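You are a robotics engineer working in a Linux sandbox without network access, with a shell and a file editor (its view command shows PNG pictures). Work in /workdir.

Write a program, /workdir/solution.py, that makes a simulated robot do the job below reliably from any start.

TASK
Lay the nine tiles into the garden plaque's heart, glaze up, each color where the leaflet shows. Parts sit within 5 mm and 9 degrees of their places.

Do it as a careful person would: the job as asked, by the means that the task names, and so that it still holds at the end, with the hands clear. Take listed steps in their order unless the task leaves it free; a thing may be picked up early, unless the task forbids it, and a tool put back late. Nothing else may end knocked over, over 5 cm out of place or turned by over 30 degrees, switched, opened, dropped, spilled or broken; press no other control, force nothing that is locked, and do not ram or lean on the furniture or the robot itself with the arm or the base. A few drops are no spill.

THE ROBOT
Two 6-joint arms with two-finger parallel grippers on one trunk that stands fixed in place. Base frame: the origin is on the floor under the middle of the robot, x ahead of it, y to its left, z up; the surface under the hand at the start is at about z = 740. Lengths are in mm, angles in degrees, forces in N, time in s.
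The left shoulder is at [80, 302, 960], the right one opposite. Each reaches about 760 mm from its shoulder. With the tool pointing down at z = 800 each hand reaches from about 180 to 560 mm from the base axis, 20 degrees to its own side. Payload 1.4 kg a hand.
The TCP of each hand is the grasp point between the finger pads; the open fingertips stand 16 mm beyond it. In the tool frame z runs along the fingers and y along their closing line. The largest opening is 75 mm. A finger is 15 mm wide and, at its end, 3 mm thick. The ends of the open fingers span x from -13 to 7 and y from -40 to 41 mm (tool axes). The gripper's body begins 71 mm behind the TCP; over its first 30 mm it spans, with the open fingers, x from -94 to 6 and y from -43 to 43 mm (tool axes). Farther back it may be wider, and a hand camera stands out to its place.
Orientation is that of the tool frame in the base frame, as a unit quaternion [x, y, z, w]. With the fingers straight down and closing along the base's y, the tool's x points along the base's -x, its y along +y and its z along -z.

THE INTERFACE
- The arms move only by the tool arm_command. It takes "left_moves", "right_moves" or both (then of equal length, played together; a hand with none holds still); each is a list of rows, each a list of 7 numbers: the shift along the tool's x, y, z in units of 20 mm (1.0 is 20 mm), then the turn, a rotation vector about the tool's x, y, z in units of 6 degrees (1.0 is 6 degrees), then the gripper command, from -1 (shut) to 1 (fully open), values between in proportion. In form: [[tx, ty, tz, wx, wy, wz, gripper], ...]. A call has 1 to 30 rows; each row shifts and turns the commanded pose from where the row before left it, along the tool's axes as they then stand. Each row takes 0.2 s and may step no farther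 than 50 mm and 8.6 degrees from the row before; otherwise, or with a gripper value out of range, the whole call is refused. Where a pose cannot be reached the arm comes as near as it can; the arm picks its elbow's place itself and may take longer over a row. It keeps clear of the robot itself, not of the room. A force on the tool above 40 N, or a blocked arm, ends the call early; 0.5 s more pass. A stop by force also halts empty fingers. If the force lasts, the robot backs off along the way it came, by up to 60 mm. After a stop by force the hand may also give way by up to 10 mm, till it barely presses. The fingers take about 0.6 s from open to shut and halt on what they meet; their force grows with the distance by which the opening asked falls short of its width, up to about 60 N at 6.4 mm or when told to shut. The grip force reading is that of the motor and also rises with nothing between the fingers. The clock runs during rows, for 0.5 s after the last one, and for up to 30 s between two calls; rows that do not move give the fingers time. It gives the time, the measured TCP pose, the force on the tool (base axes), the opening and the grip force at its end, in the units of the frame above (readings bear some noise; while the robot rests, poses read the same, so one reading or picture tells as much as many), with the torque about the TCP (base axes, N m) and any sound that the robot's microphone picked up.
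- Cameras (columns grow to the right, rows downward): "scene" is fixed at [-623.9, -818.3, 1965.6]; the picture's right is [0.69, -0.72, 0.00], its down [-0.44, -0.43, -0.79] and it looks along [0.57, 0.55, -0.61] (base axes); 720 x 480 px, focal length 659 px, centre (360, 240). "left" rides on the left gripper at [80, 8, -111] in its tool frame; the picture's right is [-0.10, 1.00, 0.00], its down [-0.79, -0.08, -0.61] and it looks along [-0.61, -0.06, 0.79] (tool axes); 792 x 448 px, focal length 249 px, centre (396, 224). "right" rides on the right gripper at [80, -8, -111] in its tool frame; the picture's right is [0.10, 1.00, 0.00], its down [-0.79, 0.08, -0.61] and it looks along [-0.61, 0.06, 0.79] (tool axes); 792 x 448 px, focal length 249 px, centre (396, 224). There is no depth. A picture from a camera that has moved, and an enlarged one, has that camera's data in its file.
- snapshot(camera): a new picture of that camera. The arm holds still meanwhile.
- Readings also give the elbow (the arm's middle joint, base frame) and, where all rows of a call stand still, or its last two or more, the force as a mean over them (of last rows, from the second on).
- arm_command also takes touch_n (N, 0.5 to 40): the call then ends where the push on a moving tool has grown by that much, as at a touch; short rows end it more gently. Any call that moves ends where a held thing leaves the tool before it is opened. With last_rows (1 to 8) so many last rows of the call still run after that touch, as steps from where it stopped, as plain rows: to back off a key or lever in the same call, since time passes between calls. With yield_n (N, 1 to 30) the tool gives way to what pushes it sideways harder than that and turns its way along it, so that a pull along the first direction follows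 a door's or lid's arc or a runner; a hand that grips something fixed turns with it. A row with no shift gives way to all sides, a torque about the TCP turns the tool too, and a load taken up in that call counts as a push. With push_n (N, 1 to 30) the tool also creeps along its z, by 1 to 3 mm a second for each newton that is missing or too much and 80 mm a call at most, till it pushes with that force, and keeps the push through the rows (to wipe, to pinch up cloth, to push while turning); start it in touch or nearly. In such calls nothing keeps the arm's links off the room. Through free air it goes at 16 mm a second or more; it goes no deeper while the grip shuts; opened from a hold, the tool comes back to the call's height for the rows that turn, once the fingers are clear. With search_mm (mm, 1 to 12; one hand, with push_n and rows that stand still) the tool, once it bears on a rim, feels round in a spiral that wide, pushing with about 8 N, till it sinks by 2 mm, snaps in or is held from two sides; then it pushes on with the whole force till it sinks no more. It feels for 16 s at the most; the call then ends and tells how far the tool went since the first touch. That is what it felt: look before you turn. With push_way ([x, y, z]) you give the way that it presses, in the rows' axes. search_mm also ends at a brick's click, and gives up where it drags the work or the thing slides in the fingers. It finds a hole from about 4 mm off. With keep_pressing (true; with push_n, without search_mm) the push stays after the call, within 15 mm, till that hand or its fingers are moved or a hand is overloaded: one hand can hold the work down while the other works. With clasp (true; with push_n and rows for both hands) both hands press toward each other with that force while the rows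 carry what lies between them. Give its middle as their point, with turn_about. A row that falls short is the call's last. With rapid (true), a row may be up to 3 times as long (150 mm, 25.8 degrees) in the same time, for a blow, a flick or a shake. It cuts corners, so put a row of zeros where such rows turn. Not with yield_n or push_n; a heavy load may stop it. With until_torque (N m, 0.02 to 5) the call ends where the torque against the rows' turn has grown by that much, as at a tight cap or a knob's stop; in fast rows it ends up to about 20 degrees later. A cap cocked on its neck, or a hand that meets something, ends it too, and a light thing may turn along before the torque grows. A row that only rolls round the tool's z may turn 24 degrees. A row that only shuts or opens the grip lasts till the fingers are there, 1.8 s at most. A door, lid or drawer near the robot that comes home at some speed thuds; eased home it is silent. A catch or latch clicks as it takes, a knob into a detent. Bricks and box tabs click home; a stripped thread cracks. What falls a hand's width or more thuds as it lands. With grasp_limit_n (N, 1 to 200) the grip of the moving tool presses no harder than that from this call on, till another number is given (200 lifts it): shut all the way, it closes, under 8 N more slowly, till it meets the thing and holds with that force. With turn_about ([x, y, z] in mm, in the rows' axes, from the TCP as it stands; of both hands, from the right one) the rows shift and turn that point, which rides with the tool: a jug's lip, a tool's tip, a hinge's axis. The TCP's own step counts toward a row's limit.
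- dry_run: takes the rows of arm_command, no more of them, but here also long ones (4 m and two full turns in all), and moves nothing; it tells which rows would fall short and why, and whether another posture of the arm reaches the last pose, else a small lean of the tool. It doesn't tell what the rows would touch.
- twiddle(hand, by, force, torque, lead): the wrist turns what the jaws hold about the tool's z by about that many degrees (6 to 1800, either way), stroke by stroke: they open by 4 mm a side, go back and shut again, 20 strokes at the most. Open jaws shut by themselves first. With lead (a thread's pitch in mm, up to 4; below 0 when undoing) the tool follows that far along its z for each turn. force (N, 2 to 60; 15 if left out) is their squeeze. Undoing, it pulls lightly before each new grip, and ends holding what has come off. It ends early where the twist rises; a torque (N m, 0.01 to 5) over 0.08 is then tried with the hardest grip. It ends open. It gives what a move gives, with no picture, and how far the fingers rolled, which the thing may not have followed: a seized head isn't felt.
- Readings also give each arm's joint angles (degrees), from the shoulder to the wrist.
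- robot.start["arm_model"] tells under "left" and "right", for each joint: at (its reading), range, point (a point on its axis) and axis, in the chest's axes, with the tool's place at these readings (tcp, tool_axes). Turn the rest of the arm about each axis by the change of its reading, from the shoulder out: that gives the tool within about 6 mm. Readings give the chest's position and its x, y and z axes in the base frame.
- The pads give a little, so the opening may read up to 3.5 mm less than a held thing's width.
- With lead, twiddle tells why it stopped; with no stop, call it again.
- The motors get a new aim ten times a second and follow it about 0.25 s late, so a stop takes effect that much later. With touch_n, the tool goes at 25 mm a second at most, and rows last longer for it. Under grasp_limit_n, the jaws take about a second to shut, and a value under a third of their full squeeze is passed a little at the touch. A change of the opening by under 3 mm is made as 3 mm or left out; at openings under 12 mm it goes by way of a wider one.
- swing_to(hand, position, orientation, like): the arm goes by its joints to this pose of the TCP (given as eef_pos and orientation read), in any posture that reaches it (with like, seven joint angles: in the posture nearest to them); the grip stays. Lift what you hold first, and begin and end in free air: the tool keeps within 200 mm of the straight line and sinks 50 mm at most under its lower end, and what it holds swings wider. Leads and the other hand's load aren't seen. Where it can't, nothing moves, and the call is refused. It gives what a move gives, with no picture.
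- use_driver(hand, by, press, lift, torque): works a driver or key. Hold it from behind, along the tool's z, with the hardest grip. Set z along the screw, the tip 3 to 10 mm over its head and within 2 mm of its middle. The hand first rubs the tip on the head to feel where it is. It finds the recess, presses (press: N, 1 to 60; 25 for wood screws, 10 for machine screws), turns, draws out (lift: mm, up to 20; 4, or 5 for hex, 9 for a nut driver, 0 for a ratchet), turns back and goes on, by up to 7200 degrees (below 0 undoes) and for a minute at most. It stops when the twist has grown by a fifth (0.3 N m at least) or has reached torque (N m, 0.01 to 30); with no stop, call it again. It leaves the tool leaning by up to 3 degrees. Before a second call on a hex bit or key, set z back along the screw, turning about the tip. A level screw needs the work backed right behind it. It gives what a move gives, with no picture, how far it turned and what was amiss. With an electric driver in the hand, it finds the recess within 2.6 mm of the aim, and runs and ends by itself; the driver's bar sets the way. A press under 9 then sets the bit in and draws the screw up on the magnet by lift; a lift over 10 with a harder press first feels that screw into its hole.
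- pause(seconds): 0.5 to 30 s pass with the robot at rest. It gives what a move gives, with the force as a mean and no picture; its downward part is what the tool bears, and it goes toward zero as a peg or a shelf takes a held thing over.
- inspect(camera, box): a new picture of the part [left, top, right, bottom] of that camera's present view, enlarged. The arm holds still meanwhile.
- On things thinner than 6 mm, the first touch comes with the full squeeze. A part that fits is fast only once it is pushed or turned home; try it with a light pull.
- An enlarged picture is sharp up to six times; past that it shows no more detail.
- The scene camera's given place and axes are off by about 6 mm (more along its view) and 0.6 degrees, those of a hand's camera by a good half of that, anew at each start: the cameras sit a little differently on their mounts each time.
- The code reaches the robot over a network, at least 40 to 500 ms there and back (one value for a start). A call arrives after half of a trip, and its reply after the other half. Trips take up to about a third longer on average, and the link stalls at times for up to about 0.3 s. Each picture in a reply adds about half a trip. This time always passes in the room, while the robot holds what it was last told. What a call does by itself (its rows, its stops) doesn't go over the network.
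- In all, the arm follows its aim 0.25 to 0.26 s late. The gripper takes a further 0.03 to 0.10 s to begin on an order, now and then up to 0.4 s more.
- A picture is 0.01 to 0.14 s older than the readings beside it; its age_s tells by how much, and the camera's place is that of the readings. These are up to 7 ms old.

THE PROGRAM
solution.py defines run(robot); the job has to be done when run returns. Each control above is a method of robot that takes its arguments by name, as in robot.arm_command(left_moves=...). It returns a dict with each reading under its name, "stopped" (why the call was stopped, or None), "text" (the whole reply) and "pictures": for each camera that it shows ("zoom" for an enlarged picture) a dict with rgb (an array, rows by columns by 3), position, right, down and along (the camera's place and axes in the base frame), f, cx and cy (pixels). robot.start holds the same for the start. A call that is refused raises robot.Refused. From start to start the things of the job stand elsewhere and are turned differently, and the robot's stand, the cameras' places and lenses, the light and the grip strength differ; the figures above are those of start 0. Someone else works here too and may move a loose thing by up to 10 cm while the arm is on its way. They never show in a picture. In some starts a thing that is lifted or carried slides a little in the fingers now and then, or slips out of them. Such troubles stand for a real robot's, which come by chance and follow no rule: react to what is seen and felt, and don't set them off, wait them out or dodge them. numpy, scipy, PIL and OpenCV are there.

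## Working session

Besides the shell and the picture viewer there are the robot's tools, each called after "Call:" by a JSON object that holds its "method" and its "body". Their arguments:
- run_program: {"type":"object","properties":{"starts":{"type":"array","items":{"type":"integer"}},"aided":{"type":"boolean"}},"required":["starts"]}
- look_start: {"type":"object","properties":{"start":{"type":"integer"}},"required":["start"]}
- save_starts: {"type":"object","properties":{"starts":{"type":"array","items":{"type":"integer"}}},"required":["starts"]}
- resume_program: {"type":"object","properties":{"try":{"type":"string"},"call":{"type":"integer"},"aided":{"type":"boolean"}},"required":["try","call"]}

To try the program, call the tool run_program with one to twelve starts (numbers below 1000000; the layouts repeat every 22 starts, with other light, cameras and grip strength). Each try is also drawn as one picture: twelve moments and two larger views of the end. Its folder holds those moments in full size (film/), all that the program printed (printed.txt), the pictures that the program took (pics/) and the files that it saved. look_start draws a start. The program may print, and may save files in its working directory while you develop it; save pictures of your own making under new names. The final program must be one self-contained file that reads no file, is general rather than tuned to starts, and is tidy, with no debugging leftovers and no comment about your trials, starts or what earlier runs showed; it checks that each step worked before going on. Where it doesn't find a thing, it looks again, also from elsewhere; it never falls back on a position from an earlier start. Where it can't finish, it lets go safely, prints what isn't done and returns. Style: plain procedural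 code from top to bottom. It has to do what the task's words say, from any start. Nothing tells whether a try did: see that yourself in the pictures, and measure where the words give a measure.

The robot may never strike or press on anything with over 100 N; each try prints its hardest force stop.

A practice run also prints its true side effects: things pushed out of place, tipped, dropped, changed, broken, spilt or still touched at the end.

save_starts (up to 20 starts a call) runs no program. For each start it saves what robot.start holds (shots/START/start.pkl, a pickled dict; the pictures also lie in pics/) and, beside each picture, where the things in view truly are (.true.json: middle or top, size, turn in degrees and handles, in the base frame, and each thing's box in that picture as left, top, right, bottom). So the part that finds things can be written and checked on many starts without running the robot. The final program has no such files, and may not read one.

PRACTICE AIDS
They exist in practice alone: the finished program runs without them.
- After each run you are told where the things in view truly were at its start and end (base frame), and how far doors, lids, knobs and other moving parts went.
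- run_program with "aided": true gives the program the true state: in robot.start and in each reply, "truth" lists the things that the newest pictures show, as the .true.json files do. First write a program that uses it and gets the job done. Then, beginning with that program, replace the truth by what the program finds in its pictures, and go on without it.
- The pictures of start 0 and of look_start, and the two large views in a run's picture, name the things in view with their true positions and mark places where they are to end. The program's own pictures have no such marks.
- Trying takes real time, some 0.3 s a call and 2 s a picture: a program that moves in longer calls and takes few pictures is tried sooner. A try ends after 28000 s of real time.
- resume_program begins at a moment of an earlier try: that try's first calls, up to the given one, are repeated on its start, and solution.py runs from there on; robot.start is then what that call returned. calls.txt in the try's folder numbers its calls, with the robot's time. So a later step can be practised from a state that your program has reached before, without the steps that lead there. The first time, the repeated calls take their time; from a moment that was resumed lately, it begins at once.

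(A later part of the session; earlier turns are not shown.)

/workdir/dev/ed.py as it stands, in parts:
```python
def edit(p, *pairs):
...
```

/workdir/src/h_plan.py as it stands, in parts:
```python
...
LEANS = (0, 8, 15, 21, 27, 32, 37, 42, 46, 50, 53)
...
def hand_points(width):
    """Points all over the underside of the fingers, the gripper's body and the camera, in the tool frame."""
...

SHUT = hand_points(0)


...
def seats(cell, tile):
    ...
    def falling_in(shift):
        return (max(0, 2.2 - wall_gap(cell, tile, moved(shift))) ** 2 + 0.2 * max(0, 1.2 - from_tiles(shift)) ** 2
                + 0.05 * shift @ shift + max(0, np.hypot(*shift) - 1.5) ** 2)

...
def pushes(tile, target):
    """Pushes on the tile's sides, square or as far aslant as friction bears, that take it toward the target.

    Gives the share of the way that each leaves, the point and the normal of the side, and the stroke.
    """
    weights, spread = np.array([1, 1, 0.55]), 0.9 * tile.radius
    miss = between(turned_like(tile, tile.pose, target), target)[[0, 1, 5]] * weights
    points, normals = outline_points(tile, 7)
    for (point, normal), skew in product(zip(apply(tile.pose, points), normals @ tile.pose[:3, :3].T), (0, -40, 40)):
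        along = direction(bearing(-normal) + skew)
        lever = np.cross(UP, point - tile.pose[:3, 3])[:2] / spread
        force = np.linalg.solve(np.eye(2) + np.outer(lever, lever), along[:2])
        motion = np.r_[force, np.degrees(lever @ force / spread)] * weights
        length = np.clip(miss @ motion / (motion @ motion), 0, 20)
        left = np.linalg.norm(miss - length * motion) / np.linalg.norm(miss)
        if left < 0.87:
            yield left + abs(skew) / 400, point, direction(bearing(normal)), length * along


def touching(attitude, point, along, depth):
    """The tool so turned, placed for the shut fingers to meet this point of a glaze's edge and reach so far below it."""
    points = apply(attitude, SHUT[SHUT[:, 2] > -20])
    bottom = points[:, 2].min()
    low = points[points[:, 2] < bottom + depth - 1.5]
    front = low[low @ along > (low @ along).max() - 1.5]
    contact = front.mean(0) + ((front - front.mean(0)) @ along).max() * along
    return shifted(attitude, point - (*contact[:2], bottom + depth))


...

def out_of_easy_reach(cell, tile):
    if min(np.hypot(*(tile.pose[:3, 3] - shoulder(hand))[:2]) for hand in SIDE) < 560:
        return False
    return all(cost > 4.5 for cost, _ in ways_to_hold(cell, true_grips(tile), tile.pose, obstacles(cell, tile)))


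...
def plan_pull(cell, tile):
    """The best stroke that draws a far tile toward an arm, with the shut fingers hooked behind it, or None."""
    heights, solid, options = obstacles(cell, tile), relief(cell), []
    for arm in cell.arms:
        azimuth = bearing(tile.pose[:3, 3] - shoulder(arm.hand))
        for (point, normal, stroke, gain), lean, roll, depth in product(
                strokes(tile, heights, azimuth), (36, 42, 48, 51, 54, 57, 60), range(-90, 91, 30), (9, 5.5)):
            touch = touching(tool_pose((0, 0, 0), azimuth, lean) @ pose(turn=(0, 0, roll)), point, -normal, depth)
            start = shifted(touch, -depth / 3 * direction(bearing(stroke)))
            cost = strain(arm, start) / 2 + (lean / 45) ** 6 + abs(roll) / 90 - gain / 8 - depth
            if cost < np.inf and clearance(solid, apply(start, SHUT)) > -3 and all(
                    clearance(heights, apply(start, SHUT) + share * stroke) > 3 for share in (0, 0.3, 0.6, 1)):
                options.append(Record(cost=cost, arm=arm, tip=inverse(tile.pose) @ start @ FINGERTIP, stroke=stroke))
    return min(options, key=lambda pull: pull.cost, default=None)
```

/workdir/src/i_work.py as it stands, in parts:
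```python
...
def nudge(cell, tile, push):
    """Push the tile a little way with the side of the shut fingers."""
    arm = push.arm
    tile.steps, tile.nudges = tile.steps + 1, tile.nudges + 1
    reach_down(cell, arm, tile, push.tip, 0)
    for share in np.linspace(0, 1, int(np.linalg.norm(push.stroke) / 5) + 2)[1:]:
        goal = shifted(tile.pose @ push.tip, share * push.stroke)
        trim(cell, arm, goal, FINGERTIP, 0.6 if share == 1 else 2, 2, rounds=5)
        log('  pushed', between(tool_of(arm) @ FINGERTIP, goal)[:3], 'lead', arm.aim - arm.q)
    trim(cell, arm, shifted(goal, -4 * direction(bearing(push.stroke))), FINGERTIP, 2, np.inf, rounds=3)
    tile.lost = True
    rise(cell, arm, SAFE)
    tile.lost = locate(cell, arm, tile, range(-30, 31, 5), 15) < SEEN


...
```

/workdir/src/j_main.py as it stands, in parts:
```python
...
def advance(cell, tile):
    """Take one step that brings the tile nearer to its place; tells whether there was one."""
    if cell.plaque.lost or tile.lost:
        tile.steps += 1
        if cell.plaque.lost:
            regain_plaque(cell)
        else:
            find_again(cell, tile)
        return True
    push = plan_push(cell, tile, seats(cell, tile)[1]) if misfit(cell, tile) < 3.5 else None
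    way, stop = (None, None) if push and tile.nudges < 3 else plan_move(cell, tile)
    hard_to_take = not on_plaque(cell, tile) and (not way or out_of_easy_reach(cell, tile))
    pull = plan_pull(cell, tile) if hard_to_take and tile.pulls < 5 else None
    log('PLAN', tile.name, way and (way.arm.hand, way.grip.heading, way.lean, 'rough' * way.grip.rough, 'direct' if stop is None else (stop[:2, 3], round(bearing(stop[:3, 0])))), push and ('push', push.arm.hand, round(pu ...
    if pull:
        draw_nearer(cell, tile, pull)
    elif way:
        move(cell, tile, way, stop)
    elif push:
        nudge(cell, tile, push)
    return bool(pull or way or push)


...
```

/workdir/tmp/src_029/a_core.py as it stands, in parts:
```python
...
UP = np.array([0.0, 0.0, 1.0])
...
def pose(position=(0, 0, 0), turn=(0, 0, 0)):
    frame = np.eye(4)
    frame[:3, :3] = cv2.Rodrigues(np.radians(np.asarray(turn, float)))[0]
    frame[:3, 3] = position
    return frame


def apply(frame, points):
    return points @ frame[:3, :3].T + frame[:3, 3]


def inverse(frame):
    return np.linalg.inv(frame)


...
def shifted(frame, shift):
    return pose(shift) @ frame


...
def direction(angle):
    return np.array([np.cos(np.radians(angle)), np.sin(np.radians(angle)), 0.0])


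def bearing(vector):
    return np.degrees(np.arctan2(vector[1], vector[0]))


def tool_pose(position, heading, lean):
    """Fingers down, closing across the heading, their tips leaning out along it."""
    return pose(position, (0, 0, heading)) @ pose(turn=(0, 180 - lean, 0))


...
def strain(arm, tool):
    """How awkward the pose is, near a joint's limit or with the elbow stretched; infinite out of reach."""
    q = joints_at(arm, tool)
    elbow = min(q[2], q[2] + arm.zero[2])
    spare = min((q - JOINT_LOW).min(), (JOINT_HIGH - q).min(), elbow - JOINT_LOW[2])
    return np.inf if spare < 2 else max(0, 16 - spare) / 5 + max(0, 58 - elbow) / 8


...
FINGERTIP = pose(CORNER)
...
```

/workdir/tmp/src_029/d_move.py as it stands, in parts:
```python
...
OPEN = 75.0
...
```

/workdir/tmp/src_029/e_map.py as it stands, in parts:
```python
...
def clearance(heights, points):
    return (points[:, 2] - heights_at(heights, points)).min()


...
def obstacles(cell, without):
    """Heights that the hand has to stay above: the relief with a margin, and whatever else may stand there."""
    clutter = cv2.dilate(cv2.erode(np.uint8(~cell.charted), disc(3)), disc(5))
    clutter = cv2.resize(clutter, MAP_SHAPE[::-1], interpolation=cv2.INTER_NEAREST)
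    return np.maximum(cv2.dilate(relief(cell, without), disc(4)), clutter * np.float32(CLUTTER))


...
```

View /workdir/tmp/a.png

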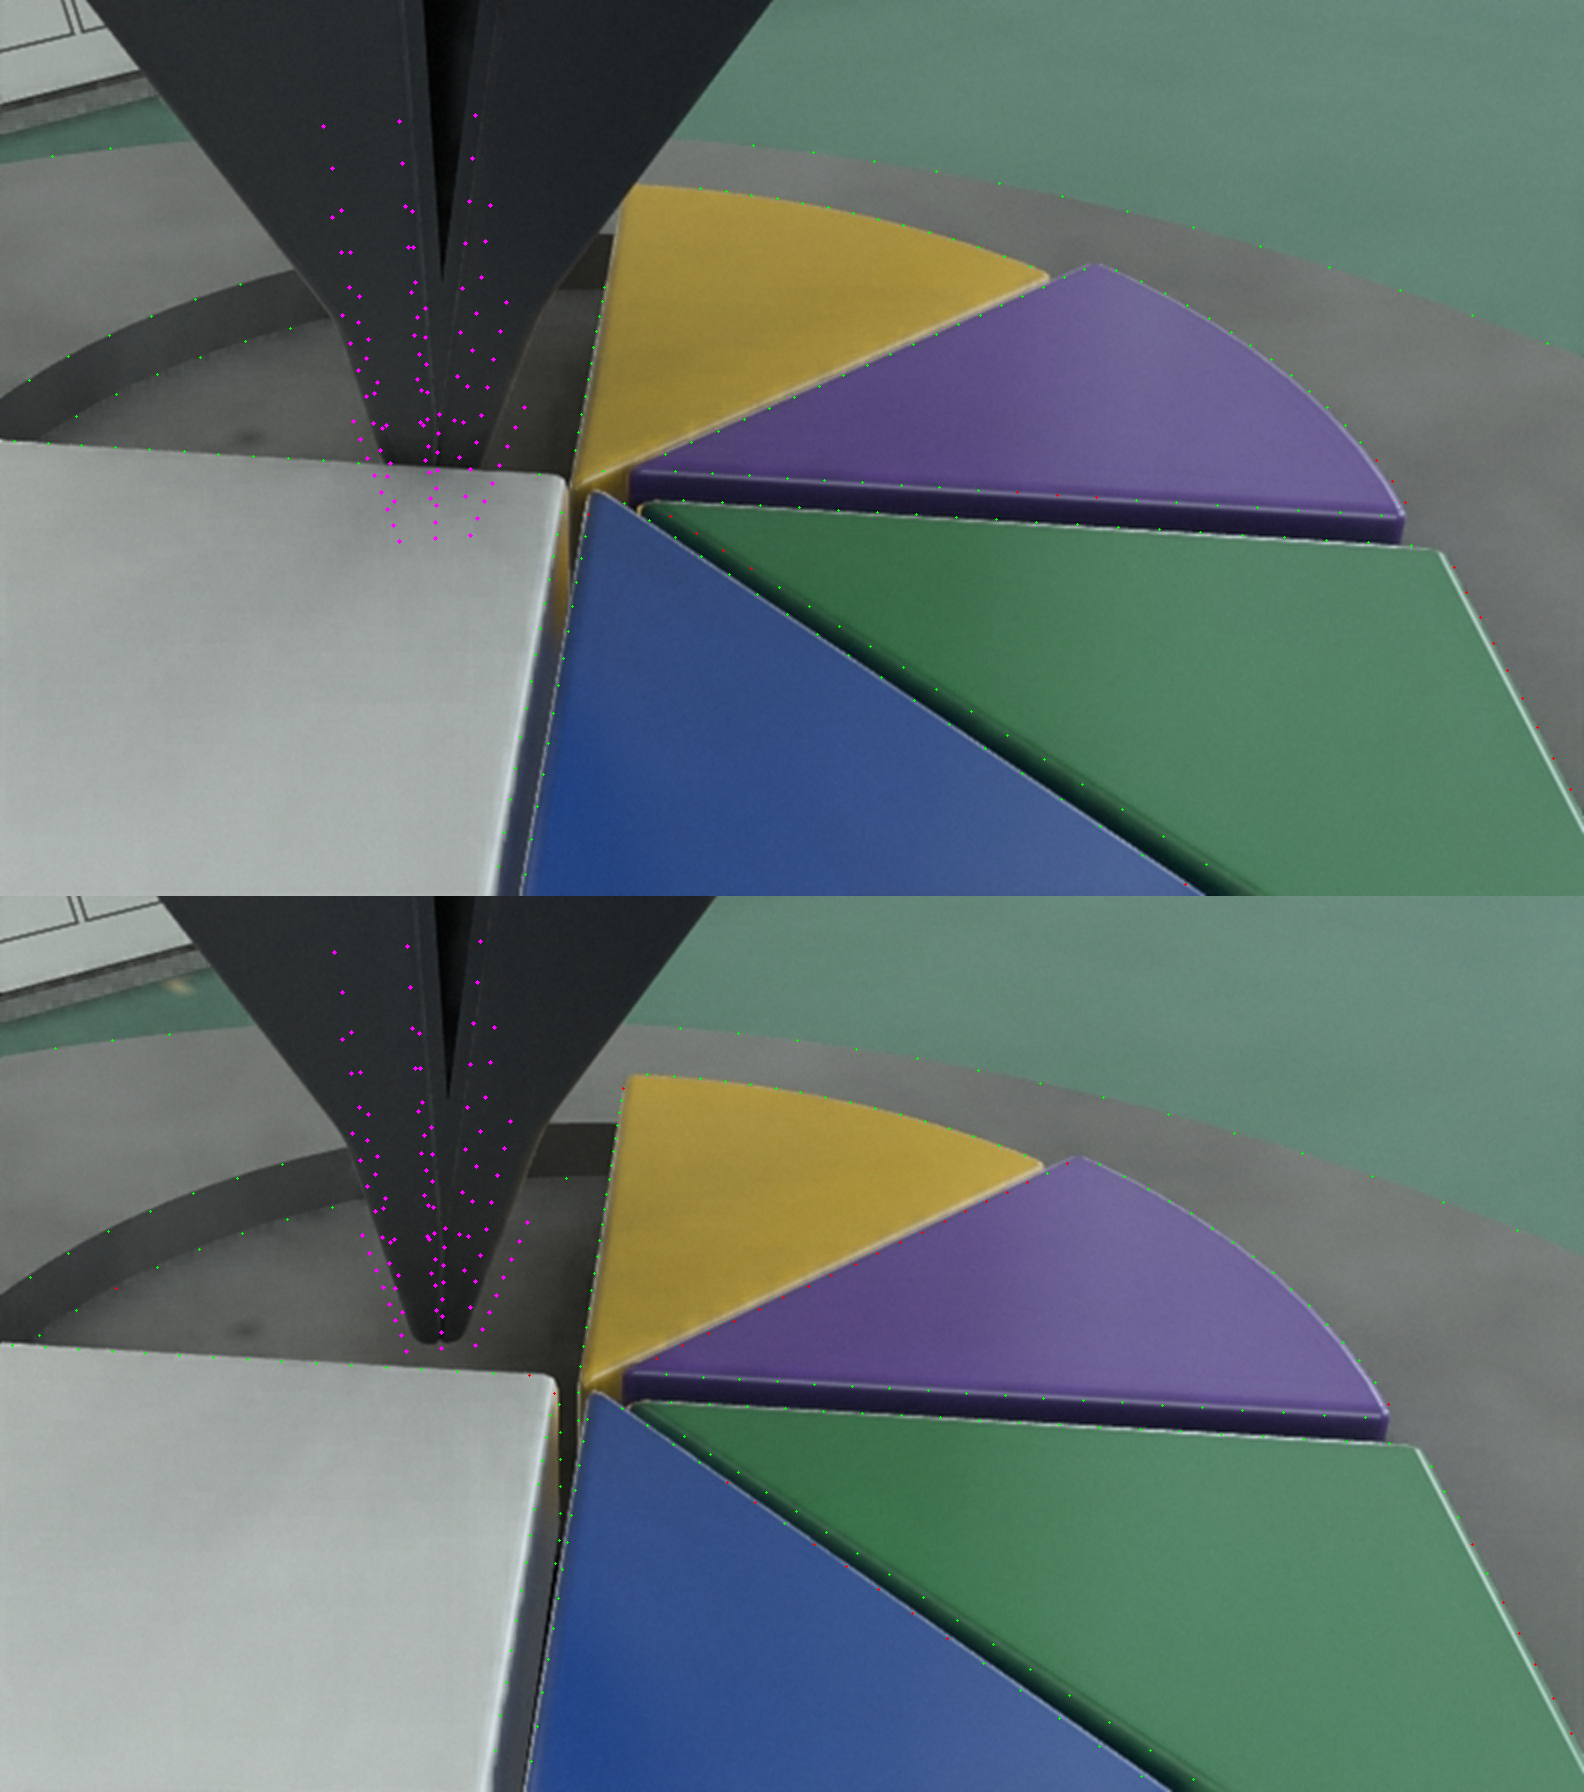

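```bash
cd /workdir/dev; python3 - <<'E'
from ed import edit
S='src/'
edit(S+'h_plan.py',
('''SHUT = hand_points(0)
''','''HANDS = {opening: hand_points(opening) for opening in (0, OPEN)}
'''),
('''max(0, 2.2 - wall_gap''','''max(0, 1.9 - wall_gap'''),
('''    """Pushes on the tile's sides, square or as far aslant as friction bears, that take it toward the target.

    Gives the share of the way that each leaves, the point and the normal of the side, and the stroke.
    """''','''    """Pushes on the tile's sides toward the target: square with the shut fingers, or aslant with an open one's pad.

    Gives the share of the way that each leaves, the point and the normal of the side, the stroke and the opening.
    """'''),
('''direction(bearing(normal)), length * along
''','''direction(bearing(normal)), length * along, OPEN if skew else 0
'''),
(('def touching(','def out_of_easy'),'''def touching(attitude, opening, point, along, depth):
    """The tool so turned, placed for a finger to meet this point of a glaze's edge and reach so far below it."""
    points = apply(attitude, HANDS[opening][HANDS[opening][:, 2] > -20])
    if opening:
        points = points[points @ along < np.median(points @ along)]
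    bottom = points[:, 2].min()
    low = points[points[:, 2] < bottom + depth - 1.5]
    front = low[low @ along > (low @ along).max() - 1.5]
    contact = front.mean(0) + ((front - front.mean(0)) @ along).max() * along
    return shifted(attitude, point - (*contact[:2], bottom + depth))


def plan_push(cell, tile, target):
    """The best push toward the target that the fingers have room for, or None."""
    heights, options = obstacles(cell, tile), []
    for (left, point, normal, stroke, opening), slant, lean in product(
            pushes(tile, target), (-120, -105, -90, -75, -60, 60, 75, 90, 105, 120), LEANS[:-2]):
        touch = touching(tool_pose((0, 0, 0), bearing(normal) + slant, lean), opening, point, -normal, 9)
        ends = [shifted(touch, share * stroke) for share in (5 / (stroke @ normal), 1)]
        lack = max(0, 3.5 - min(clearance(heights, apply(end, HANDS[opening])) for end in ends))
        start, end = (shifted(end, lack * UP) for end in ends)
        cost = 8 * left + lack / 3 + abs(abs(slant) - 90) / 30 + (lean / 40) ** 2
        options += [Record(cost=cost + strain(arm, start) / 2 + strain(arm, end) / 2, arm=arm, opening=opening,
                           tip=inverse(tile.pose) @ start @ FINGERTIP, stroke=(end - start)[:3, 3])
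                    for arm in cell.arms if lack < 4.6]
    return min((push for push in options if push.cost < np.inf), key=lambda push: push.cost, default=None)


'''),
('''pose(turn=(0, 0, roll)), point, -normal, depth)''','''pose(turn=(0, 0, roll)), 0, point, -normal, depth)'''),
('''            if cost < np.inf and clearance(solid, apply(start, SHUT)) > -3 and all(
                    clearance(heights, apply(start, SHUT) + share * stroke) > 3''','''            if cost < np.inf and clearance(solid, apply(start, HANDS[0])) > -3 and all(
                    clearance(heights, apply(start, HANDS[0]) + share * stroke) > 3'''))
edit(S+'i_work.py',
('''    """Push the tile a little way with the side of the shut fingers."""''','''    """Push the tile a little way with the side of a finger."""'''),
('''push.tip, 0)''','''push.tip, push.opening)'''))
edit(S+'j_main.py',("push.stroke[:2],","push.opening, push.stroke[:2],"))
E
./build.sh x16
```

```text
(no output)
```

Call:
{"method": "resume_program", "body": {"try": "029_start0", "call": 546, "aided": true}}

```text
start 0: the program ran to its end; ended at 1145 s after 51 calls; force stops 0; side effects: none; picture: runs/033_start0/film.png
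truly, at the start (base frame, mm): teal mosaic tile middle [350.0, 309.0, 747.0], turned -9.0 degrees; orange mosaic tile middle [445.0, 375.0, 747.0], turned -142.0 degrees; green mosaic tile middle [685.0, 405.0, 747.0], turned 87.0 degrees; yellow mosaic tile middle [604.0, 328.0, 747.0], turned -25.0 degrees; pink mosaic tile middle [412.0, 541.0, 747.0], turned -139.0 degrees; blue mosaic tile middle [339.0, -201.0, 747.0], turned -73.0 degrees; red mosaic tile middle [482.0, -195.0, 747.0], turned -89.0 degrees; purple mosaic tile middle [502.0, -126.0, 747.0], turned 70.0 degrees; white mosaic tile middle [602.0, -191.0, 747.0], turned -65.0 degrees; green candle jar middle [465.0, -515.0, 771.0], turned -90.0 degrees; purple candle jar middle [515.0, -430.0, 771.0], turned -90.0 degrees; blue candle jar middle [560.0, -515.0, 771.0], turned -90.0 degrees; garden plaque middle [515.0, 100.0, 749.0], turned -90.0 degrees; wick bar middle [575.0, -600.0, 748.0], turned 2.0 degrees; wick bar middle [580.0, -648.0, 748.0], turned -1.0 degrees
truly, at the end (base frame, mm): teal mosaic tile middle [479.0, 120.0, 760.0], turned -44.0 degrees; orange mosaic tile middle [445.0, 375.0, 747.0], turned -142.0 degrees; green mosaic tile middle [494.0, 63.0, 760.0], turned -44.0 degrees; yellow mosaic tile middle [541.0, 32.0, 760.0], turned -40.0 degrees; pink mosaic tile middle [571.0, 139.0, 760.0], turned -45.0 degrees; blue mosaic tile middle [479.0, 82.0, 760.0], turned -44.0 degrees; red mosaic tile middle [534.0, 176.0, 760.0], turned -45.0 degrees; purple mosaic tile middle [527.0, 34.0, 760.0], turned -44.0 degrees; white mosaic tile middle [535.0, 101.0, 760.0], turned -45.0 degrees; garden plaque middle [515.0, 100.0, 749.0], turned -90.0 degrees; green candle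 jar middle [465.0, -515.0, 771.0], turned -90.0 degrees; leaflet middle [776.0, 95.0, 873.0], turned -92.0 degrees; purple candle jar middle [515.0, -430.0, 771.0], turned -90.0 degrees; blue candle jar middle [560.0, -515.0, 771.0], turned -90.0 degrees; wick bar middle [575.0, -600.0, 748.0], turned 2.0 degrees; wick bar middle [580.0, -648.0, 748.0], turned -1.0 degrees
```

```bash
cd /workdir; grep -v "plaque\|propped\| look " runs/033_start0/log.txt | cut -c1-190
```

```text
   0.0 MARK yellow call 546 cpu 1
   0.0   entry [ 2.68 -0.02] seat [-0.22  0.54] wall 1.9 tiles 1.6
   0.0 PLAN yellow None ('push', 'left', np.float64(5.4), 75.0, array([ -1.1 , -12.24]), 'z 761.9', 'lean 27') None
1072.0   locate yellow 1.0 [-0.1   0.23 -0.    0.   -0.   -0.14] cam [ 0. -0. -0.] place [-2.04  6.55  0.    0.25]
1075.9   locate yellow 1.0 [ 0.26 -0.07 -0.   -0.    0.   -0.03] cam [-0.  0.  0.] place [-1.53  6.21 -0.    0.35]
1081.5   down [ 0.5   0.12  2.43 -0.42 -0.96 -0.01] lead [ 0.13  0.66 -0.13 -0.1   0.01 -0.02]
1081.5   locate yellow 1.0 [ 0.    0.14  0.    0.   -0.   -0.04] cam [ 0. -0. -0.] place [-2.    6.43  0.    0.32]
1086.6   at rest [ 0.21 -0.15  1.06 -0.52 -0.75 -0.07] lead [ 0.1  -0.1  -0.15  0.05 -0.08 -0.27]
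1088.1   pushed [-0.02 -1.24  0.52] lead [ 0.13 -0.03 -0.14 -0.02 -0.09 -0.2 ]
1091.1   pushed [-1.88 -0.24 -0.82] lead [ 0.31  0.07 -0.35  0.24 -0.07  0.01]
1094.0   pushed [ 0.15 -0.41 -0.79] lead [ 0.31 -0.05 -0.25  0.01 -0.18  0.04]
1101.5     moved purple [-1.65  0.07  0.46] place [-2.01  1.85  0.94]
1101.5     moved yellow [-1.89 -5.41  1.11] place [-3.89  1.03  1.43]
1101.5   locate yellow 1.0 [-0.35  0.28  0.   -0.   -0.   -0.47] cam [ 0. -0. -0.] place [-4.25  1.3   0.    0.96]
1101.5 MARK yellow call 570 cpu 9
1101.5   entry [ 0.77 -0.64] seat [-0.22  0.54] wall 1.9 tiles 3.3
1101.5 PLAN yellow ('left', np.float64(0.0), 32, '', 'direct') None None
1108.4   locate yellow 1.0 [-0.18 -0.02  0.   -0.   -0.    0.07] cam [ 0. -0. -0.] place [-4.01  1.06  0.    1.04]
1112.9   locate yellow 1.0 [ 0.21 -0.2  -0.    0.    0.    0.03] cam [-0.  0.  0.] place [-3.74  0.78 -0.    1.08]
1118.3   down [ 1.72 -0.91  1.04 -1.01 -0.99  0.14] lead [-0.25  0.95 -0.22 -0.49 -0.35  0.15]
1118.3   locate yellow 1.0 [ 0.18 -0.33  0.   -0.    0.   -0.04] cam [-0.  0. -0.] place [-4.01  0.86  0.    1.04]
1122.3   at rest [-0.66 -0.47 -0.46 -0.63 -0.42 -0.13] lead [-0.18 -0.05 -0.19 -0.35 -0.36  0.06]
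1124.2   closed 34.4 35.7 41.1 [-0.54 -0.11 -0.59 -0.41 -0.52 -0.14]
1126.9 TEXT stopped in row 8 (left hand): the held thing left the tool; the commanded pose is now the measured one ['stopped in row 8 (left hand): the held thing left the tool; the commanded
1126.9 SETBACK the left arm stopped short: stopped in row 8 (left hand): the held thing left the tool; the commanded pose is now the measured one
1133.2 MARK yellow call 588 cpu 17
1136.8     moved blue [-0.46  1.02  0.97] place [0.56 1.4  0.69]
1136.8     moved red [-1.06  0.35  1.05] place [-1.61 -0.12  0.7 ]
1136.8     moved purple [0.74 3.23 0.87] place [-1.59  4.93  1.61]
1136.8   locate yellow 0.66 [-21.93  18.17  18.    -0.     0.   -41.46] cam [-0.  0.  0.] place [-6.82  7.81  6.    4.  ]
1136.8   locate yellow 0.58 [  15.04   -3.18    0.     -0.      0.   -156.3 ] cam [ 0.33  0.14 -0.78] place 
1136.8   locate yellow 0.55 [ 14.43 -10.64   0.    -0.     0.   -78.28] cam [-0.01 -0.04 -0.07] place 
1136.8   locate yellow 1.0 [ 2.6   2.97 12.   -0.   -0.    4.21] cam [ 0. -0. -0.] place [-1.33  4.26  0.    5.15]
```

```bash
cd /workdir && ls -la src dev | head -100 && wc -l src/*.py
```

```text
dev:
total 332
drwxr-xr-x  2 agent agent 4096 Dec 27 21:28 .
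drwxr-xr-x 10 agent agent 4096 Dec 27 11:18 ..
-rwxr-xr-x  1 agent agent  122 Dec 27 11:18 build.sh
-rw-r--r--  1 agent agent 3592 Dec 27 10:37 cal0.py
-rw-r--r--  1 agent agent 1554 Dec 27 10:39 cal1.py
-rw-r--r--  1 agent agent 1328 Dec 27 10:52 cal2.py
-rw-r--r--  1 agent agent 1862 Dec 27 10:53 cal3.py
-rw-r--r--  1 agent agent  862 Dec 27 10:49 col0.py
-rw-r--r--  1 agent agent 6067 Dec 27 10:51 core.py
-rw-r--r--  1 agent agent 1103 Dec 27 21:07 ds_held.py
-rw-r--r--  1 agent agent  286 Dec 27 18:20 ed.py
-rw-r--r--  1 agent agent 3752 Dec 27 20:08 harness.py
-rw-r--r--  1 agent agent  891 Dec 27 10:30 kin0.py
-rw-r--r--  1 agent agent 2263 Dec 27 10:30 kin1.py
-rw-r--r--  1 agent agent 2841 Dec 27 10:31 lib0.py
-rw-r--r--  1 agent agent 3757 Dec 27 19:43 load.py
-rw-r--r--  1 agent agent 1805 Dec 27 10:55 mot0.py
-rw-r--r--  1 agent agent  918 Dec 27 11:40 plot.py
-rw-r--r--  1 agent agent  881 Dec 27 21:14 rel.py
-rwxr-xr-x  1 agent agent  229 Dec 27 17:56 seg.sh
-rw-r--r--  1 agent agent 1068 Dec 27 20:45 st1.py
-rwxr-xr-x  1 agent agent  364 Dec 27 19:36 sum.sh
-rw-r--r--  1 agent agent  695 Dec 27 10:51 t1.py
-rw-r--r--  1 agent agent  558 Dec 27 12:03 t10.py
-rw-r--r--  1 agent agent  366 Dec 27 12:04 t11.py
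-rw-r--r--  1 agent agent 1319 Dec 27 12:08 t12.py
-rw-r--r--  1 agent agent  211 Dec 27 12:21 t13.py
-rw-r--r--  1 agent agent 1585 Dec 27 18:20 t14.py
-rw-r--r--  1 agent agent  695 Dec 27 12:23 t15.py
-rw-r--r--  1 agent agent 1312 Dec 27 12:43 t16.py
-rw-r--r--  1 agent agent  996 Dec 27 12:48 t17.py
-rw-r--r--  1 agent agent 2157 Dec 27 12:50 t18.py
-rw-r--r--  1 agent agent 1635 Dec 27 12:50 t19.py
-rw-r--r--  1 agent agent  505 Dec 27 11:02 t2.py
-rw-r--r--  1 agent agent  720 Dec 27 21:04 t20.py
-rw-r--r--  1 agent agent 1107 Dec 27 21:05 t21.py
-rw-r--r--  1 agent agent  425 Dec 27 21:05 t22.py
-rw-r--r--  1 agent agent  782 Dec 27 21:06 t23.py
-rw-r--r--  1 agent agent  848 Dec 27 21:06 t24.py
-rw-r--r--  1 agent agent 1137 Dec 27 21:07 t25.py
-rw-r--r--  1 agent agent 1200 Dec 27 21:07 t26.py
-rw-r--r--  1 agent agent  702 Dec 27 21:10 t27.py
-rw-r--r--  1 agent agent  684 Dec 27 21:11 t28.py
-rw-r--r--  1 agent agent 2067 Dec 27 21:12 t29.py
-rw-r--r--  1 agent agent 1629 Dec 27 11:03 t3.py
-rw-r--r--  1 agent agent 1715 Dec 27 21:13 t30.py
-rw-r--r--  1 agent agent  978 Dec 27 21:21 t31.py
-rw-r--r--  1 agent agent 1112 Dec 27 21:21 t32.py
-rw-r--r--  1 agent agent  822 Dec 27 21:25 t33.py
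-rw-r--r--  1 agent agent  409 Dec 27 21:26 t34.py
-rw-r--r--  1 agent agent  486 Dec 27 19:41 t35.py
-rw-r--r--  1 agent agent  845 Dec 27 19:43 t36.py
-rw-r--r--  1 agent agent  738 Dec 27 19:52 t37.py
-rw-r--r--  1 agent agent  948 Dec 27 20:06 t38.py
-rw-r--r--  1 agent agent  731 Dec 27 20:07 t39.py
-rw-r--r--  1 agent agent 1644 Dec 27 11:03 t4.py
-rw-r--r--  1 agent agent  569 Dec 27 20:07 t40.py
-rw-r--r--  1 agent agent  975 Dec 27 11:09 t5.py
-rw-r--r--  1 agent agent 1002 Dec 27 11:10 t6.py
-rw-r--r--  1 agent agent  775 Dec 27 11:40 t7.py
-rw-r--r--  1 agent agent  749 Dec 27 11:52 t8.py
-rw-r--r--  1 agent agent  597 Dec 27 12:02 t9.py
-rw-r--r--  1 agent agent 7736 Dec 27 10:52 vis.py
-rw-r--r--  1 agent agent    1 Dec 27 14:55 x0.py
-rw-r--r--  1 agent agent 2094 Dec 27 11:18 x1.py
-rw-r--r--  1 agent agent 4242 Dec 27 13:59 x10.py
-rw-r--r--  1 agent agent 1463 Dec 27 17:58 x11.py
-rw-r--r--  1 agent agent 2486 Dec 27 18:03 x12.py
-rw-r--r--  1 agent agent 1387 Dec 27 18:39 x13.py
-rw-r--r--  1 agent agent  202 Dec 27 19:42 x14.py
-rw-r--r--  1 agent agent 1226 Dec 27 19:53 x15.py
-rw-r--r--  1 agent agent  349 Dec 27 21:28 x16.py
-rw-r--r--  1 agent agent 2179 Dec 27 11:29 x2.py
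-rw-r--r--  1 agent agent 1999 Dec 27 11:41 x3.py
-rw-r--r--  1 agent agent 2471 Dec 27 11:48 x4.py
-rw-r--r--  1 agent agent 2771 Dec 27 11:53 x5.py
-rw-r--r--  1 agent agent 1397 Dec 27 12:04 x6.py
-rw-r--r--  1 agent agent  601 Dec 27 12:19 x7.py
-rw-r--r--  1 agent agent 1317 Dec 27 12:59 x8.py
-rw-r--r--  1 agent agent 2020 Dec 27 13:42 x9.py

src:
total 112
drwxr-xr-x  2 agent agent  4096 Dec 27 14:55 .
drwxr-xr-x 10 agent agent  4096 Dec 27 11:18 ..
-rw-r--r--  1 agent agent 10647 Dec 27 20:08 a_core.py
-rw-r--r--  1 agent agent 10707 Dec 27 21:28 b_vision.py
-rw-r--r--  1 agent agent  5675 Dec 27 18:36 c_find.py
-rw-r--r--  1 agent agent  7997 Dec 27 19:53 d_move.py
-rw-r--r--  1 agent agent  4368 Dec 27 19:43 e_learn.py
-rw-r--r--  1 agent agent  2664 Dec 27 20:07 e_map.py
-rw-r--r--  1 agent agent  5970 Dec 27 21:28 f_watch.py
-rw-r--r--  1 agent agent  4525 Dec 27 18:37 g_survey.py
-rw-r--r--  1 agent agent 13398 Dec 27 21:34 h_plan.py
-rw-r--r--  1 agent agent  8989 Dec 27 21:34 i_work.py
-rw-r--r--  1 agent agent  4585 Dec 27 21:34 j_main.py
  263 src/a_core.py
  201 src/b_vision.py
  106 src/c_find.py
  186 src/d_move.py
   91 src/e_learn.py
   62 src/e_map.py
  117 src/f_watch.py
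   98 src/g_survey.py
  240 src/h_plan.py
  203 src/i_work.py
  107 src/j_main.py
 1674 total
```

```bash
cd /workdir && cat src/j_main.py src/i_work.py
```

```text
# ---------------------------------------------------------------- the job

def get_bearings(cell):
    """Calibrate both arms on the plaque, find the tiles and chart the table."""
    for _ in range(3):
        for arm in cell.arms:
            arm.sightings = []
        for arm in cell.arms:
            calibrate(cell, arm)
            survey(cell, arm)
        log('cal', [(len(arm.sightings), arm.zero, arm.stand) for arm in cell.arms], 'worst', adjust(cell), cell.plaque.pose[:3, 3], bearing(cell.plaque.pose[:3, 0]))
        if adjust(cell) < 12:
            views = survey_views(cell)
            for tile in cell.tiles:
                spot_tile(tile, views)
            chart(cell, views)
            return
        cell.survey.clear()
    raise Setback("the sightings of the plaque do not agree")


def misfit(cell, tile):
    """How far the tile is from its place, as a share of the 5 mm and 9 degrees that are allowed."""
    if tile.lost:
        return np.inf
    miss = between(turned_like(tile, tile.pose, cell.plaque.pose), place_of(cell, tile))
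    return max((np.hypot(*miss[:2]) + abs(miss[5]) / 8) / 5, abs(miss[5]) / 9)


def in_place(cell, tile):
    return tile.laid and misfit(cell, tile) < (0.8 if tile.nudges < 3 else 0.92)


def advance(cell, tile):
    """Take one step that brings the tile nearer to its place; tells whether there was one."""
    if cell.plaque.lost or tile.lost:
        tile.steps += 1
        if cell.plaque.lost:
            regain_plaque(cell)
        else:
            find_again(cell, tile)
        return True
    push = plan_push(cell, tile, seats(cell, tile)[1]) if misfit(cell, tile) < 3.5 else None
    way, stop = (None, None) if push and tile.nudges < 3 else plan_move(cell, tile)
    hard_to_take = not on_plaque(cell, tile) and (not way or out_of_easy_reach(cell, tile))
    pull = plan_pull(cell, tile) if hard_to_take and tile.pulls < 5 else None
    log('PLAN', tile.name, way and (way.arm.hand, way.grip.heading, way.lean, 'rough' * way.grip.rough, 'direct' if stop is None else (stop[:2, 3], round(bearing(stop[:3, 0])))), push and ('push', push.arm.hand, round(push.cost, 1), push.opening, push.stroke[:2], 'z %.1f' % (tile.pose @ push.tip)[2, 3], 'lean %.0f' % np.degrees(np.arccos(-push.tip[2, 2]))), pull and ('pull d %d' % np.hypot(*(tile.pose[:3, 3] - shoulder(pull.arm.hand))[:2])))
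    if pull:
        draw_nearer(cell, tile, pull)
    elif way:
        move(cell, tile, way, stop)
    elif push:
        nudge(cell, tile, push)
    return bool(pull or way or push)


def attempt(cell, step, *arguments):
    """Run a step; after a setback, clear the hands. Gives the step's result, or True if it is worth another try."""
    try:
        return step(cell, *arguments)
    except (Setback, cell.robot.Refused) as setback:
        log('SETBACK', setback)
        for arm in sorted(cell.arms, key=lambda arm: arm.parked):
            with suppress(Setback, cell.robot.Refused):
                clear_hand(cell, arm)
        return True


def inspect_mosaic(cell):
    """Look the laid tiles over from above."""
    if cell.plaque.lost:
        regain_plaque(cell)
    arm = look_down(cell, cell.plaque.pose[:3, 3])
    for tile in cell.tiles:
        if tile.laid:
            tile.lost = locate(cell, arm, tile, SLIGHT_TURN, 8) < SEEN


def lay_mosaic(cell):
    """Always work on the first tile in the leaflet's order that is not in its place and for which there is a way."""
    for tile in cell.tiles:
        if tile.lost:
            attempt(cell, find_again, tile)
    for _ in range(4):
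        while any(attempt(cell, advance, tile) for tile in cell.tiles if not in_place(cell, tile) and tile.steps < 14):
            pass
        attempt(cell, inspect_mosaic)
        if all(in_place(cell, tile) for tile in cell.tiles):
            return


def run(robot):
    cell = Record(robot=robot, arms=[make_arm(robot, hand) for hand in SIDE], plaque=make_plaque(), survey=[],
                  tiles=[make_tile(name) for name in PATTERN], charted=np.zeros(np.array(MAP_SHAPE) // 4, bool))
    log('begin', begin(cell))
    try:
        get_bearings(cell)
        lay_mosaic(cell)
    except (Setback, robot.Refused) as setback:
        print(f"Stopped: {setback}.")
    for arm in sorted(cell.arms, key=lambda arm: arm.parked):
        attempt(cell, park, arm)
    missing = [tile.name for tile in cell.tiles if not (tile.laid and misfit(cell, tile) < 1)]
    print(f"Not done: these tiles are not in their places: {', '.join(missing)}." if missing
          else "All nine tiles lie in their places.")


# ---------------------------------------------------------------- handling the tiles

SQUEEZE = 45.0
HOVER = 30.0
CARRY = 52.0
EMPTY = 12.0


def come_down(cell, arm, goal, hold):
    """Line up a frame that rides on the tool above the goal and lower it there."""
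    trim(cell, arm, goal, hold, 1.5, np.inf)
    hoist(cell, arm, goal, hold)
    log('  down', between(tool_of(arm) @ hold, goal), 'lead', arm.aim - arm.q)


def confirm(cell, arm, tile, reach):
    """Make sure that the tile still lies within reach mm of its pose."""
    known = tile.pose
    tile.lost = locate(cell, arm, tile, SLIGHT_TURN, 1.6 * reach) < SEEN
    if tile.lost or np.abs(between(known, tile.pose)).max() > reach:
        raise Setback(f"the {tile.name} tile is not where it was seen")


def reach_down(cell, arm, tile, tip, opening):
    """Bring the fingertips, so far open, to a frame given in the tile's own, watching the tile on the way."""
    tool = tile.pose @ tip @ inverse(FINGERTIP)
    fly(cell, arm, shifted(tool, (SAFE - tool[2, 3]) * UP), opening)
    confirm(cell, arm, tile, 15)
    travel(cell, arm, shifted(tile.pose @ tip @ inverse(FINGERTIP), HOVER * UP))
    confirm(cell, arm, tile, 8)
    come_down(cell, arm, tile.pose @ tip, FINGERTIP)
    if tool[2, 2] < -np.cos(np.radians(44)):
        confirm(cell, arm, tile, 6)
    trim(cell, arm, tile.pose @ tip, FINGERTIP, 1.5, 1.2)
    miss = between(tool_of(arm) @ FINGERTIP, tile.pose @ tip)
    log('  at rest', miss, 'lead', arm.aim - arm.q)
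    if np.abs(miss[:3]).max() > (2.5 if opening else 4):
        raise Setback(f"the fingers did not come to rest at the {tile.name} tile")


def let_go(cell, arm):
    """Open the fingers a little and draw them straight up."""
    set_fingers(cell, arm, arm.width + 14)
    arm.held = None
    rise(cell, arm, SAFE)


def lift(cell, arm):
    bottom = apply(tool_of(arm) @ arm.hold, arm.held.corners)[:, 2].min()
    rise(cell, arm, tool_of(arm)[2, 3] + TABLE + CARRY - bottom)
    if arm.width < EMPTY:
        raise Setback(f"the {arm.held.name} tile slipped out of the fingers")


def take(cell, tile, way):
    """Pinch the tile by the top of its sides and lift it."""
    arm, grip = way.arm, way.grip
    reach_down(cell, arm, tile, way.tool @ FINGERTIP, grip.opening)
    set_fingers(cell, arm, 0, grasp_limit_n=SQUEEZE)
    log('  closed', arm.width, round(grip.width, 1), DEV.reply[arm.hand + '_grasp_force'], between(tool_of(arm) @ FINGERTIP, tile.pose @ way.tool @ FINGERTIP))
    shallow = (tool_of(arm) @ FINGERTIP - tile.pose @ way.tool @ FINGERTIP)[2, 3] > 3
    if shallow or not (EMPTY if grip.rough else grip.width - 5) < arm.width < grip.width + 3 + 5 * grip.rough:
        tile.lost = True
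        let_go(cell, arm)
        raise Setback(f"the fingers did not close on the {tile.name} tile")
    arm.held, arm.hold, tile.laid, tile.nudges = tile, inverse(tool_of(arm)) @ tile.pose, False, 0
    arm.hold[1, 3] -= apply(arm.hold, grip.point)[1]
    lift(cell, arm)


def release(cell, arm, frame, turns):
    """Let go of the tile, which should come to lie in the frame, and see how it does lie."""
    tile = arm.held
    tile.pose, tile.lost = frame, True
    let_go(cell, arm)
    tile.lost = locate(cell, arm, tile, turns, 15) < SEEN


def set_down(cell, arm, stop):
    """Put the held tile down on the table."""
    arm.drift = np.zeros(6)
    travel(cell, arm, shifted(stop, CARRY * UP) @ inverse(arm.hold))
    hoist(cell, arm, shifted(stop, -3 * UP), arm.hold)
    log('  set down', between(tool_of(arm) @ arm.hold, stop))
    release(cell, arm, flattened(tool_of(arm) @ arm.hold, TABLE), ANY_TURN)


def as_held(arm, turn=0):
    """The way that the arm holds its tile, taken as turned so much, and as the fingers are once it is let go."""
    return Record(arm=arm, tool=inverse(arm.hold @ pose(turn=(0, 0, turn))), hand=hand_points(arm.width + 10), cost=0)


def hover_over_place(cell, arm):
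    """Carry the held tile over its place, level, and see how it and the plaque lie."""
    tile = arm.held
    for _ in range(4):
        place, heights = place_of(cell, tile), obstacles(cell, tile)
        cost, turn = min((awkwardness(as_held(arm, turn), shifted(place, (RELEASE + 8) * UP), heights), turn)
                         for turn in tile.turns)
        if cost == np.inf:
            break
        above, arm.hold = shifted(place, (RELEASE + HOVER + 5) * UP), arm.hold @ pose(turn=(0, 0, turn))
        travel(cell, arm, above @ inverse(arm.hold))
        see_held(cell, arm, 6)
        if np.abs(between(tile.pose, above)[3:]).max() < 3:
            return
    raise Setback(f"the {tile.name} tile does not come level over its place")


def lower_into_place(cell, arm):
    """Lower the held tile beside its neighbours and move it over its place; tells whether it came to rest there."""
    tile, way = arm.held, as_held(arm)
    entry, seat = seats(cell, tile)
    height = max(RELEASE, 2.5 - clearance(obstacles(cell, tile), apply(seat @ way.tool, way.hand)))
    come_down(cell, arm, shifted(entry, height * UP), arm.hold)
    trim(cell, arm, shifted(entry, height * UP), arm.hold, 2.5, 1.5)
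    for count in range(8):
        see_held(cell, arm, 3)
        entry, seat = (shifted(frame, height * UP) for frame in seats(cell, tile))
        miss = between(tile.pose, seat)
        log('  miss', miss, 'lead', arm.aim - arm.q, 'height %.1f' % height)
        if np.hypot(*miss[3:5]) > 5.5:
            break
        fits = wall_gap(cell, tile, tile.pose) > min(1.1, wall_gap(cell, tile, seat) - 0.5)
        log('   gap %.1f' % wall_gap(cell, tile, tile.pose))
        if fits and max(np.hypot(*miss[:2]), 0.75 * abs(miss[5])) < 1 + 0.2 * count and miss[2] > -3.5:
            return True
        if miss[2] < -3:
            trim(cell, arm, entry, arm.hold, 1.5, 1.5)
        trim(cell, arm, seat, arm.hold, 0.7, 1.5)
    return False


def lay(cell, arm):
    """Lay the held tile in its place."""
    tile, arm.drift = arm.held, np.zeros(6)
    for _ in range(2):
        hover_over_place(cell, arm)
        if lower_into_place(cell, arm):
            release(cell, arm, flattened(tile.pose, TABLE + FLOOR), SLIGHT_TURN)
            return
        lift(cell, arm)
    raise Setback(f"the {tile.name} tile did not come to rest over its place")


def move(cell, tile, way, stop):
    """Take the tile and lay it in its place, or put it down at the stop."""
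    tile.steps += 1
    take(cell, tile, way)
    if stop is None:
        lay(cell, way.arm)
    else:
        set_down(cell, way.arm, stop)


def nudge(cell, tile, push):
    """Push the tile a little way with the side of a finger."""
    arm = push.arm
    tile.steps, tile.nudges = tile.steps + 1, tile.nudges + 1
    reach_down(cell, arm, tile, push.tip, push.opening)
    for share in np.linspace(0, 1, int(np.linalg.norm(push.stroke) / 5) + 2)[1:]:
        goal = shifted(tile.pose @ push.tip, share * push.stroke)
        trim(cell, arm, goal, FINGERTIP, 0.6 if share == 1 else 2, 2, rounds=5)
        log('  pushed', between(tool_of(arm) @ FINGERTIP, goal)[:3], 'lead', arm.aim - arm.q)
    trim(cell, arm, shifted(goal, -4 * direction(bearing(push.stroke))), FINGERTIP, 2, np.inf, rounds=3)
    tile.lost = True
    rise(cell, arm, SAFE)
    tile.lost = locate(cell, arm, tile, range(-30, 31, 5), 15) < SEEN


def draw_nearer(cell, tile, pull):
    """Hook the shut fingers behind a far tile and draw it over the table toward the arm."""
    arm = pull.arm
    tile.pulls += 1
    reach_down(cell, arm, tile, pull.tip, 0)
    for share in np.linspace(0, 1, int(np.linalg.norm(pull.stroke) / 15) + 2)[1:]:
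        goal = shifted(tile.pose @ pull.tip, share * pull.stroke)
        hoist(cell, arm, goal, FINGERTIP)
        log('  pulled', between(tool_of(arm) @ FINGERTIP, goal)[:3], 'lead', arm.aim - arm.q, DEV.reply[arm.hand + '_ft_force'])
        trim(cell, arm, goal, FINGERTIP, 8, 2.5, rounds=2)
    tile.pose, tile.lost = shifted(tile.pose, 0.7 * pull.stroke), True
    rise(cell, arm, SAFE)
    tile.lost = locate(cell, arm, tile, ANY_TURN, 35) < SURE


def clear_hand(cell, arm):
    """After a setback, put down what the hand still holds, and raise it."""
    take_readings(arm, cell.robot.pause(seconds=0.6))
    for _ in range(3):
        with suppress(Setback):
            if arm.held and arm.width > EMPTY:
                lift(cell, arm)
                way, heights = as_held(arm), obstacles(cell, arm.held)
                stops = [stop for stop in free_stops(heights) if awkwardness(way, shifted(stop, 9 * UP), heights) < np.inf]
                here = flattened(tool_of(arm) @ arm.hold, TABLE + FLOOR + THICK)
                set_down(cell, arm, min(stops, key=lambda stop: strain(arm, stop @ way.tool)
                                        + np.linalg.norm(between(here, stop)) / 100, default=here))
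    if arm.held:
        arm.held.pose, arm.held.lost = flattened(tool_of(arm) @ arm.hold, TABLE), True
        let_go(cell, arm)
    rise(cell, arm, SAFE)
```

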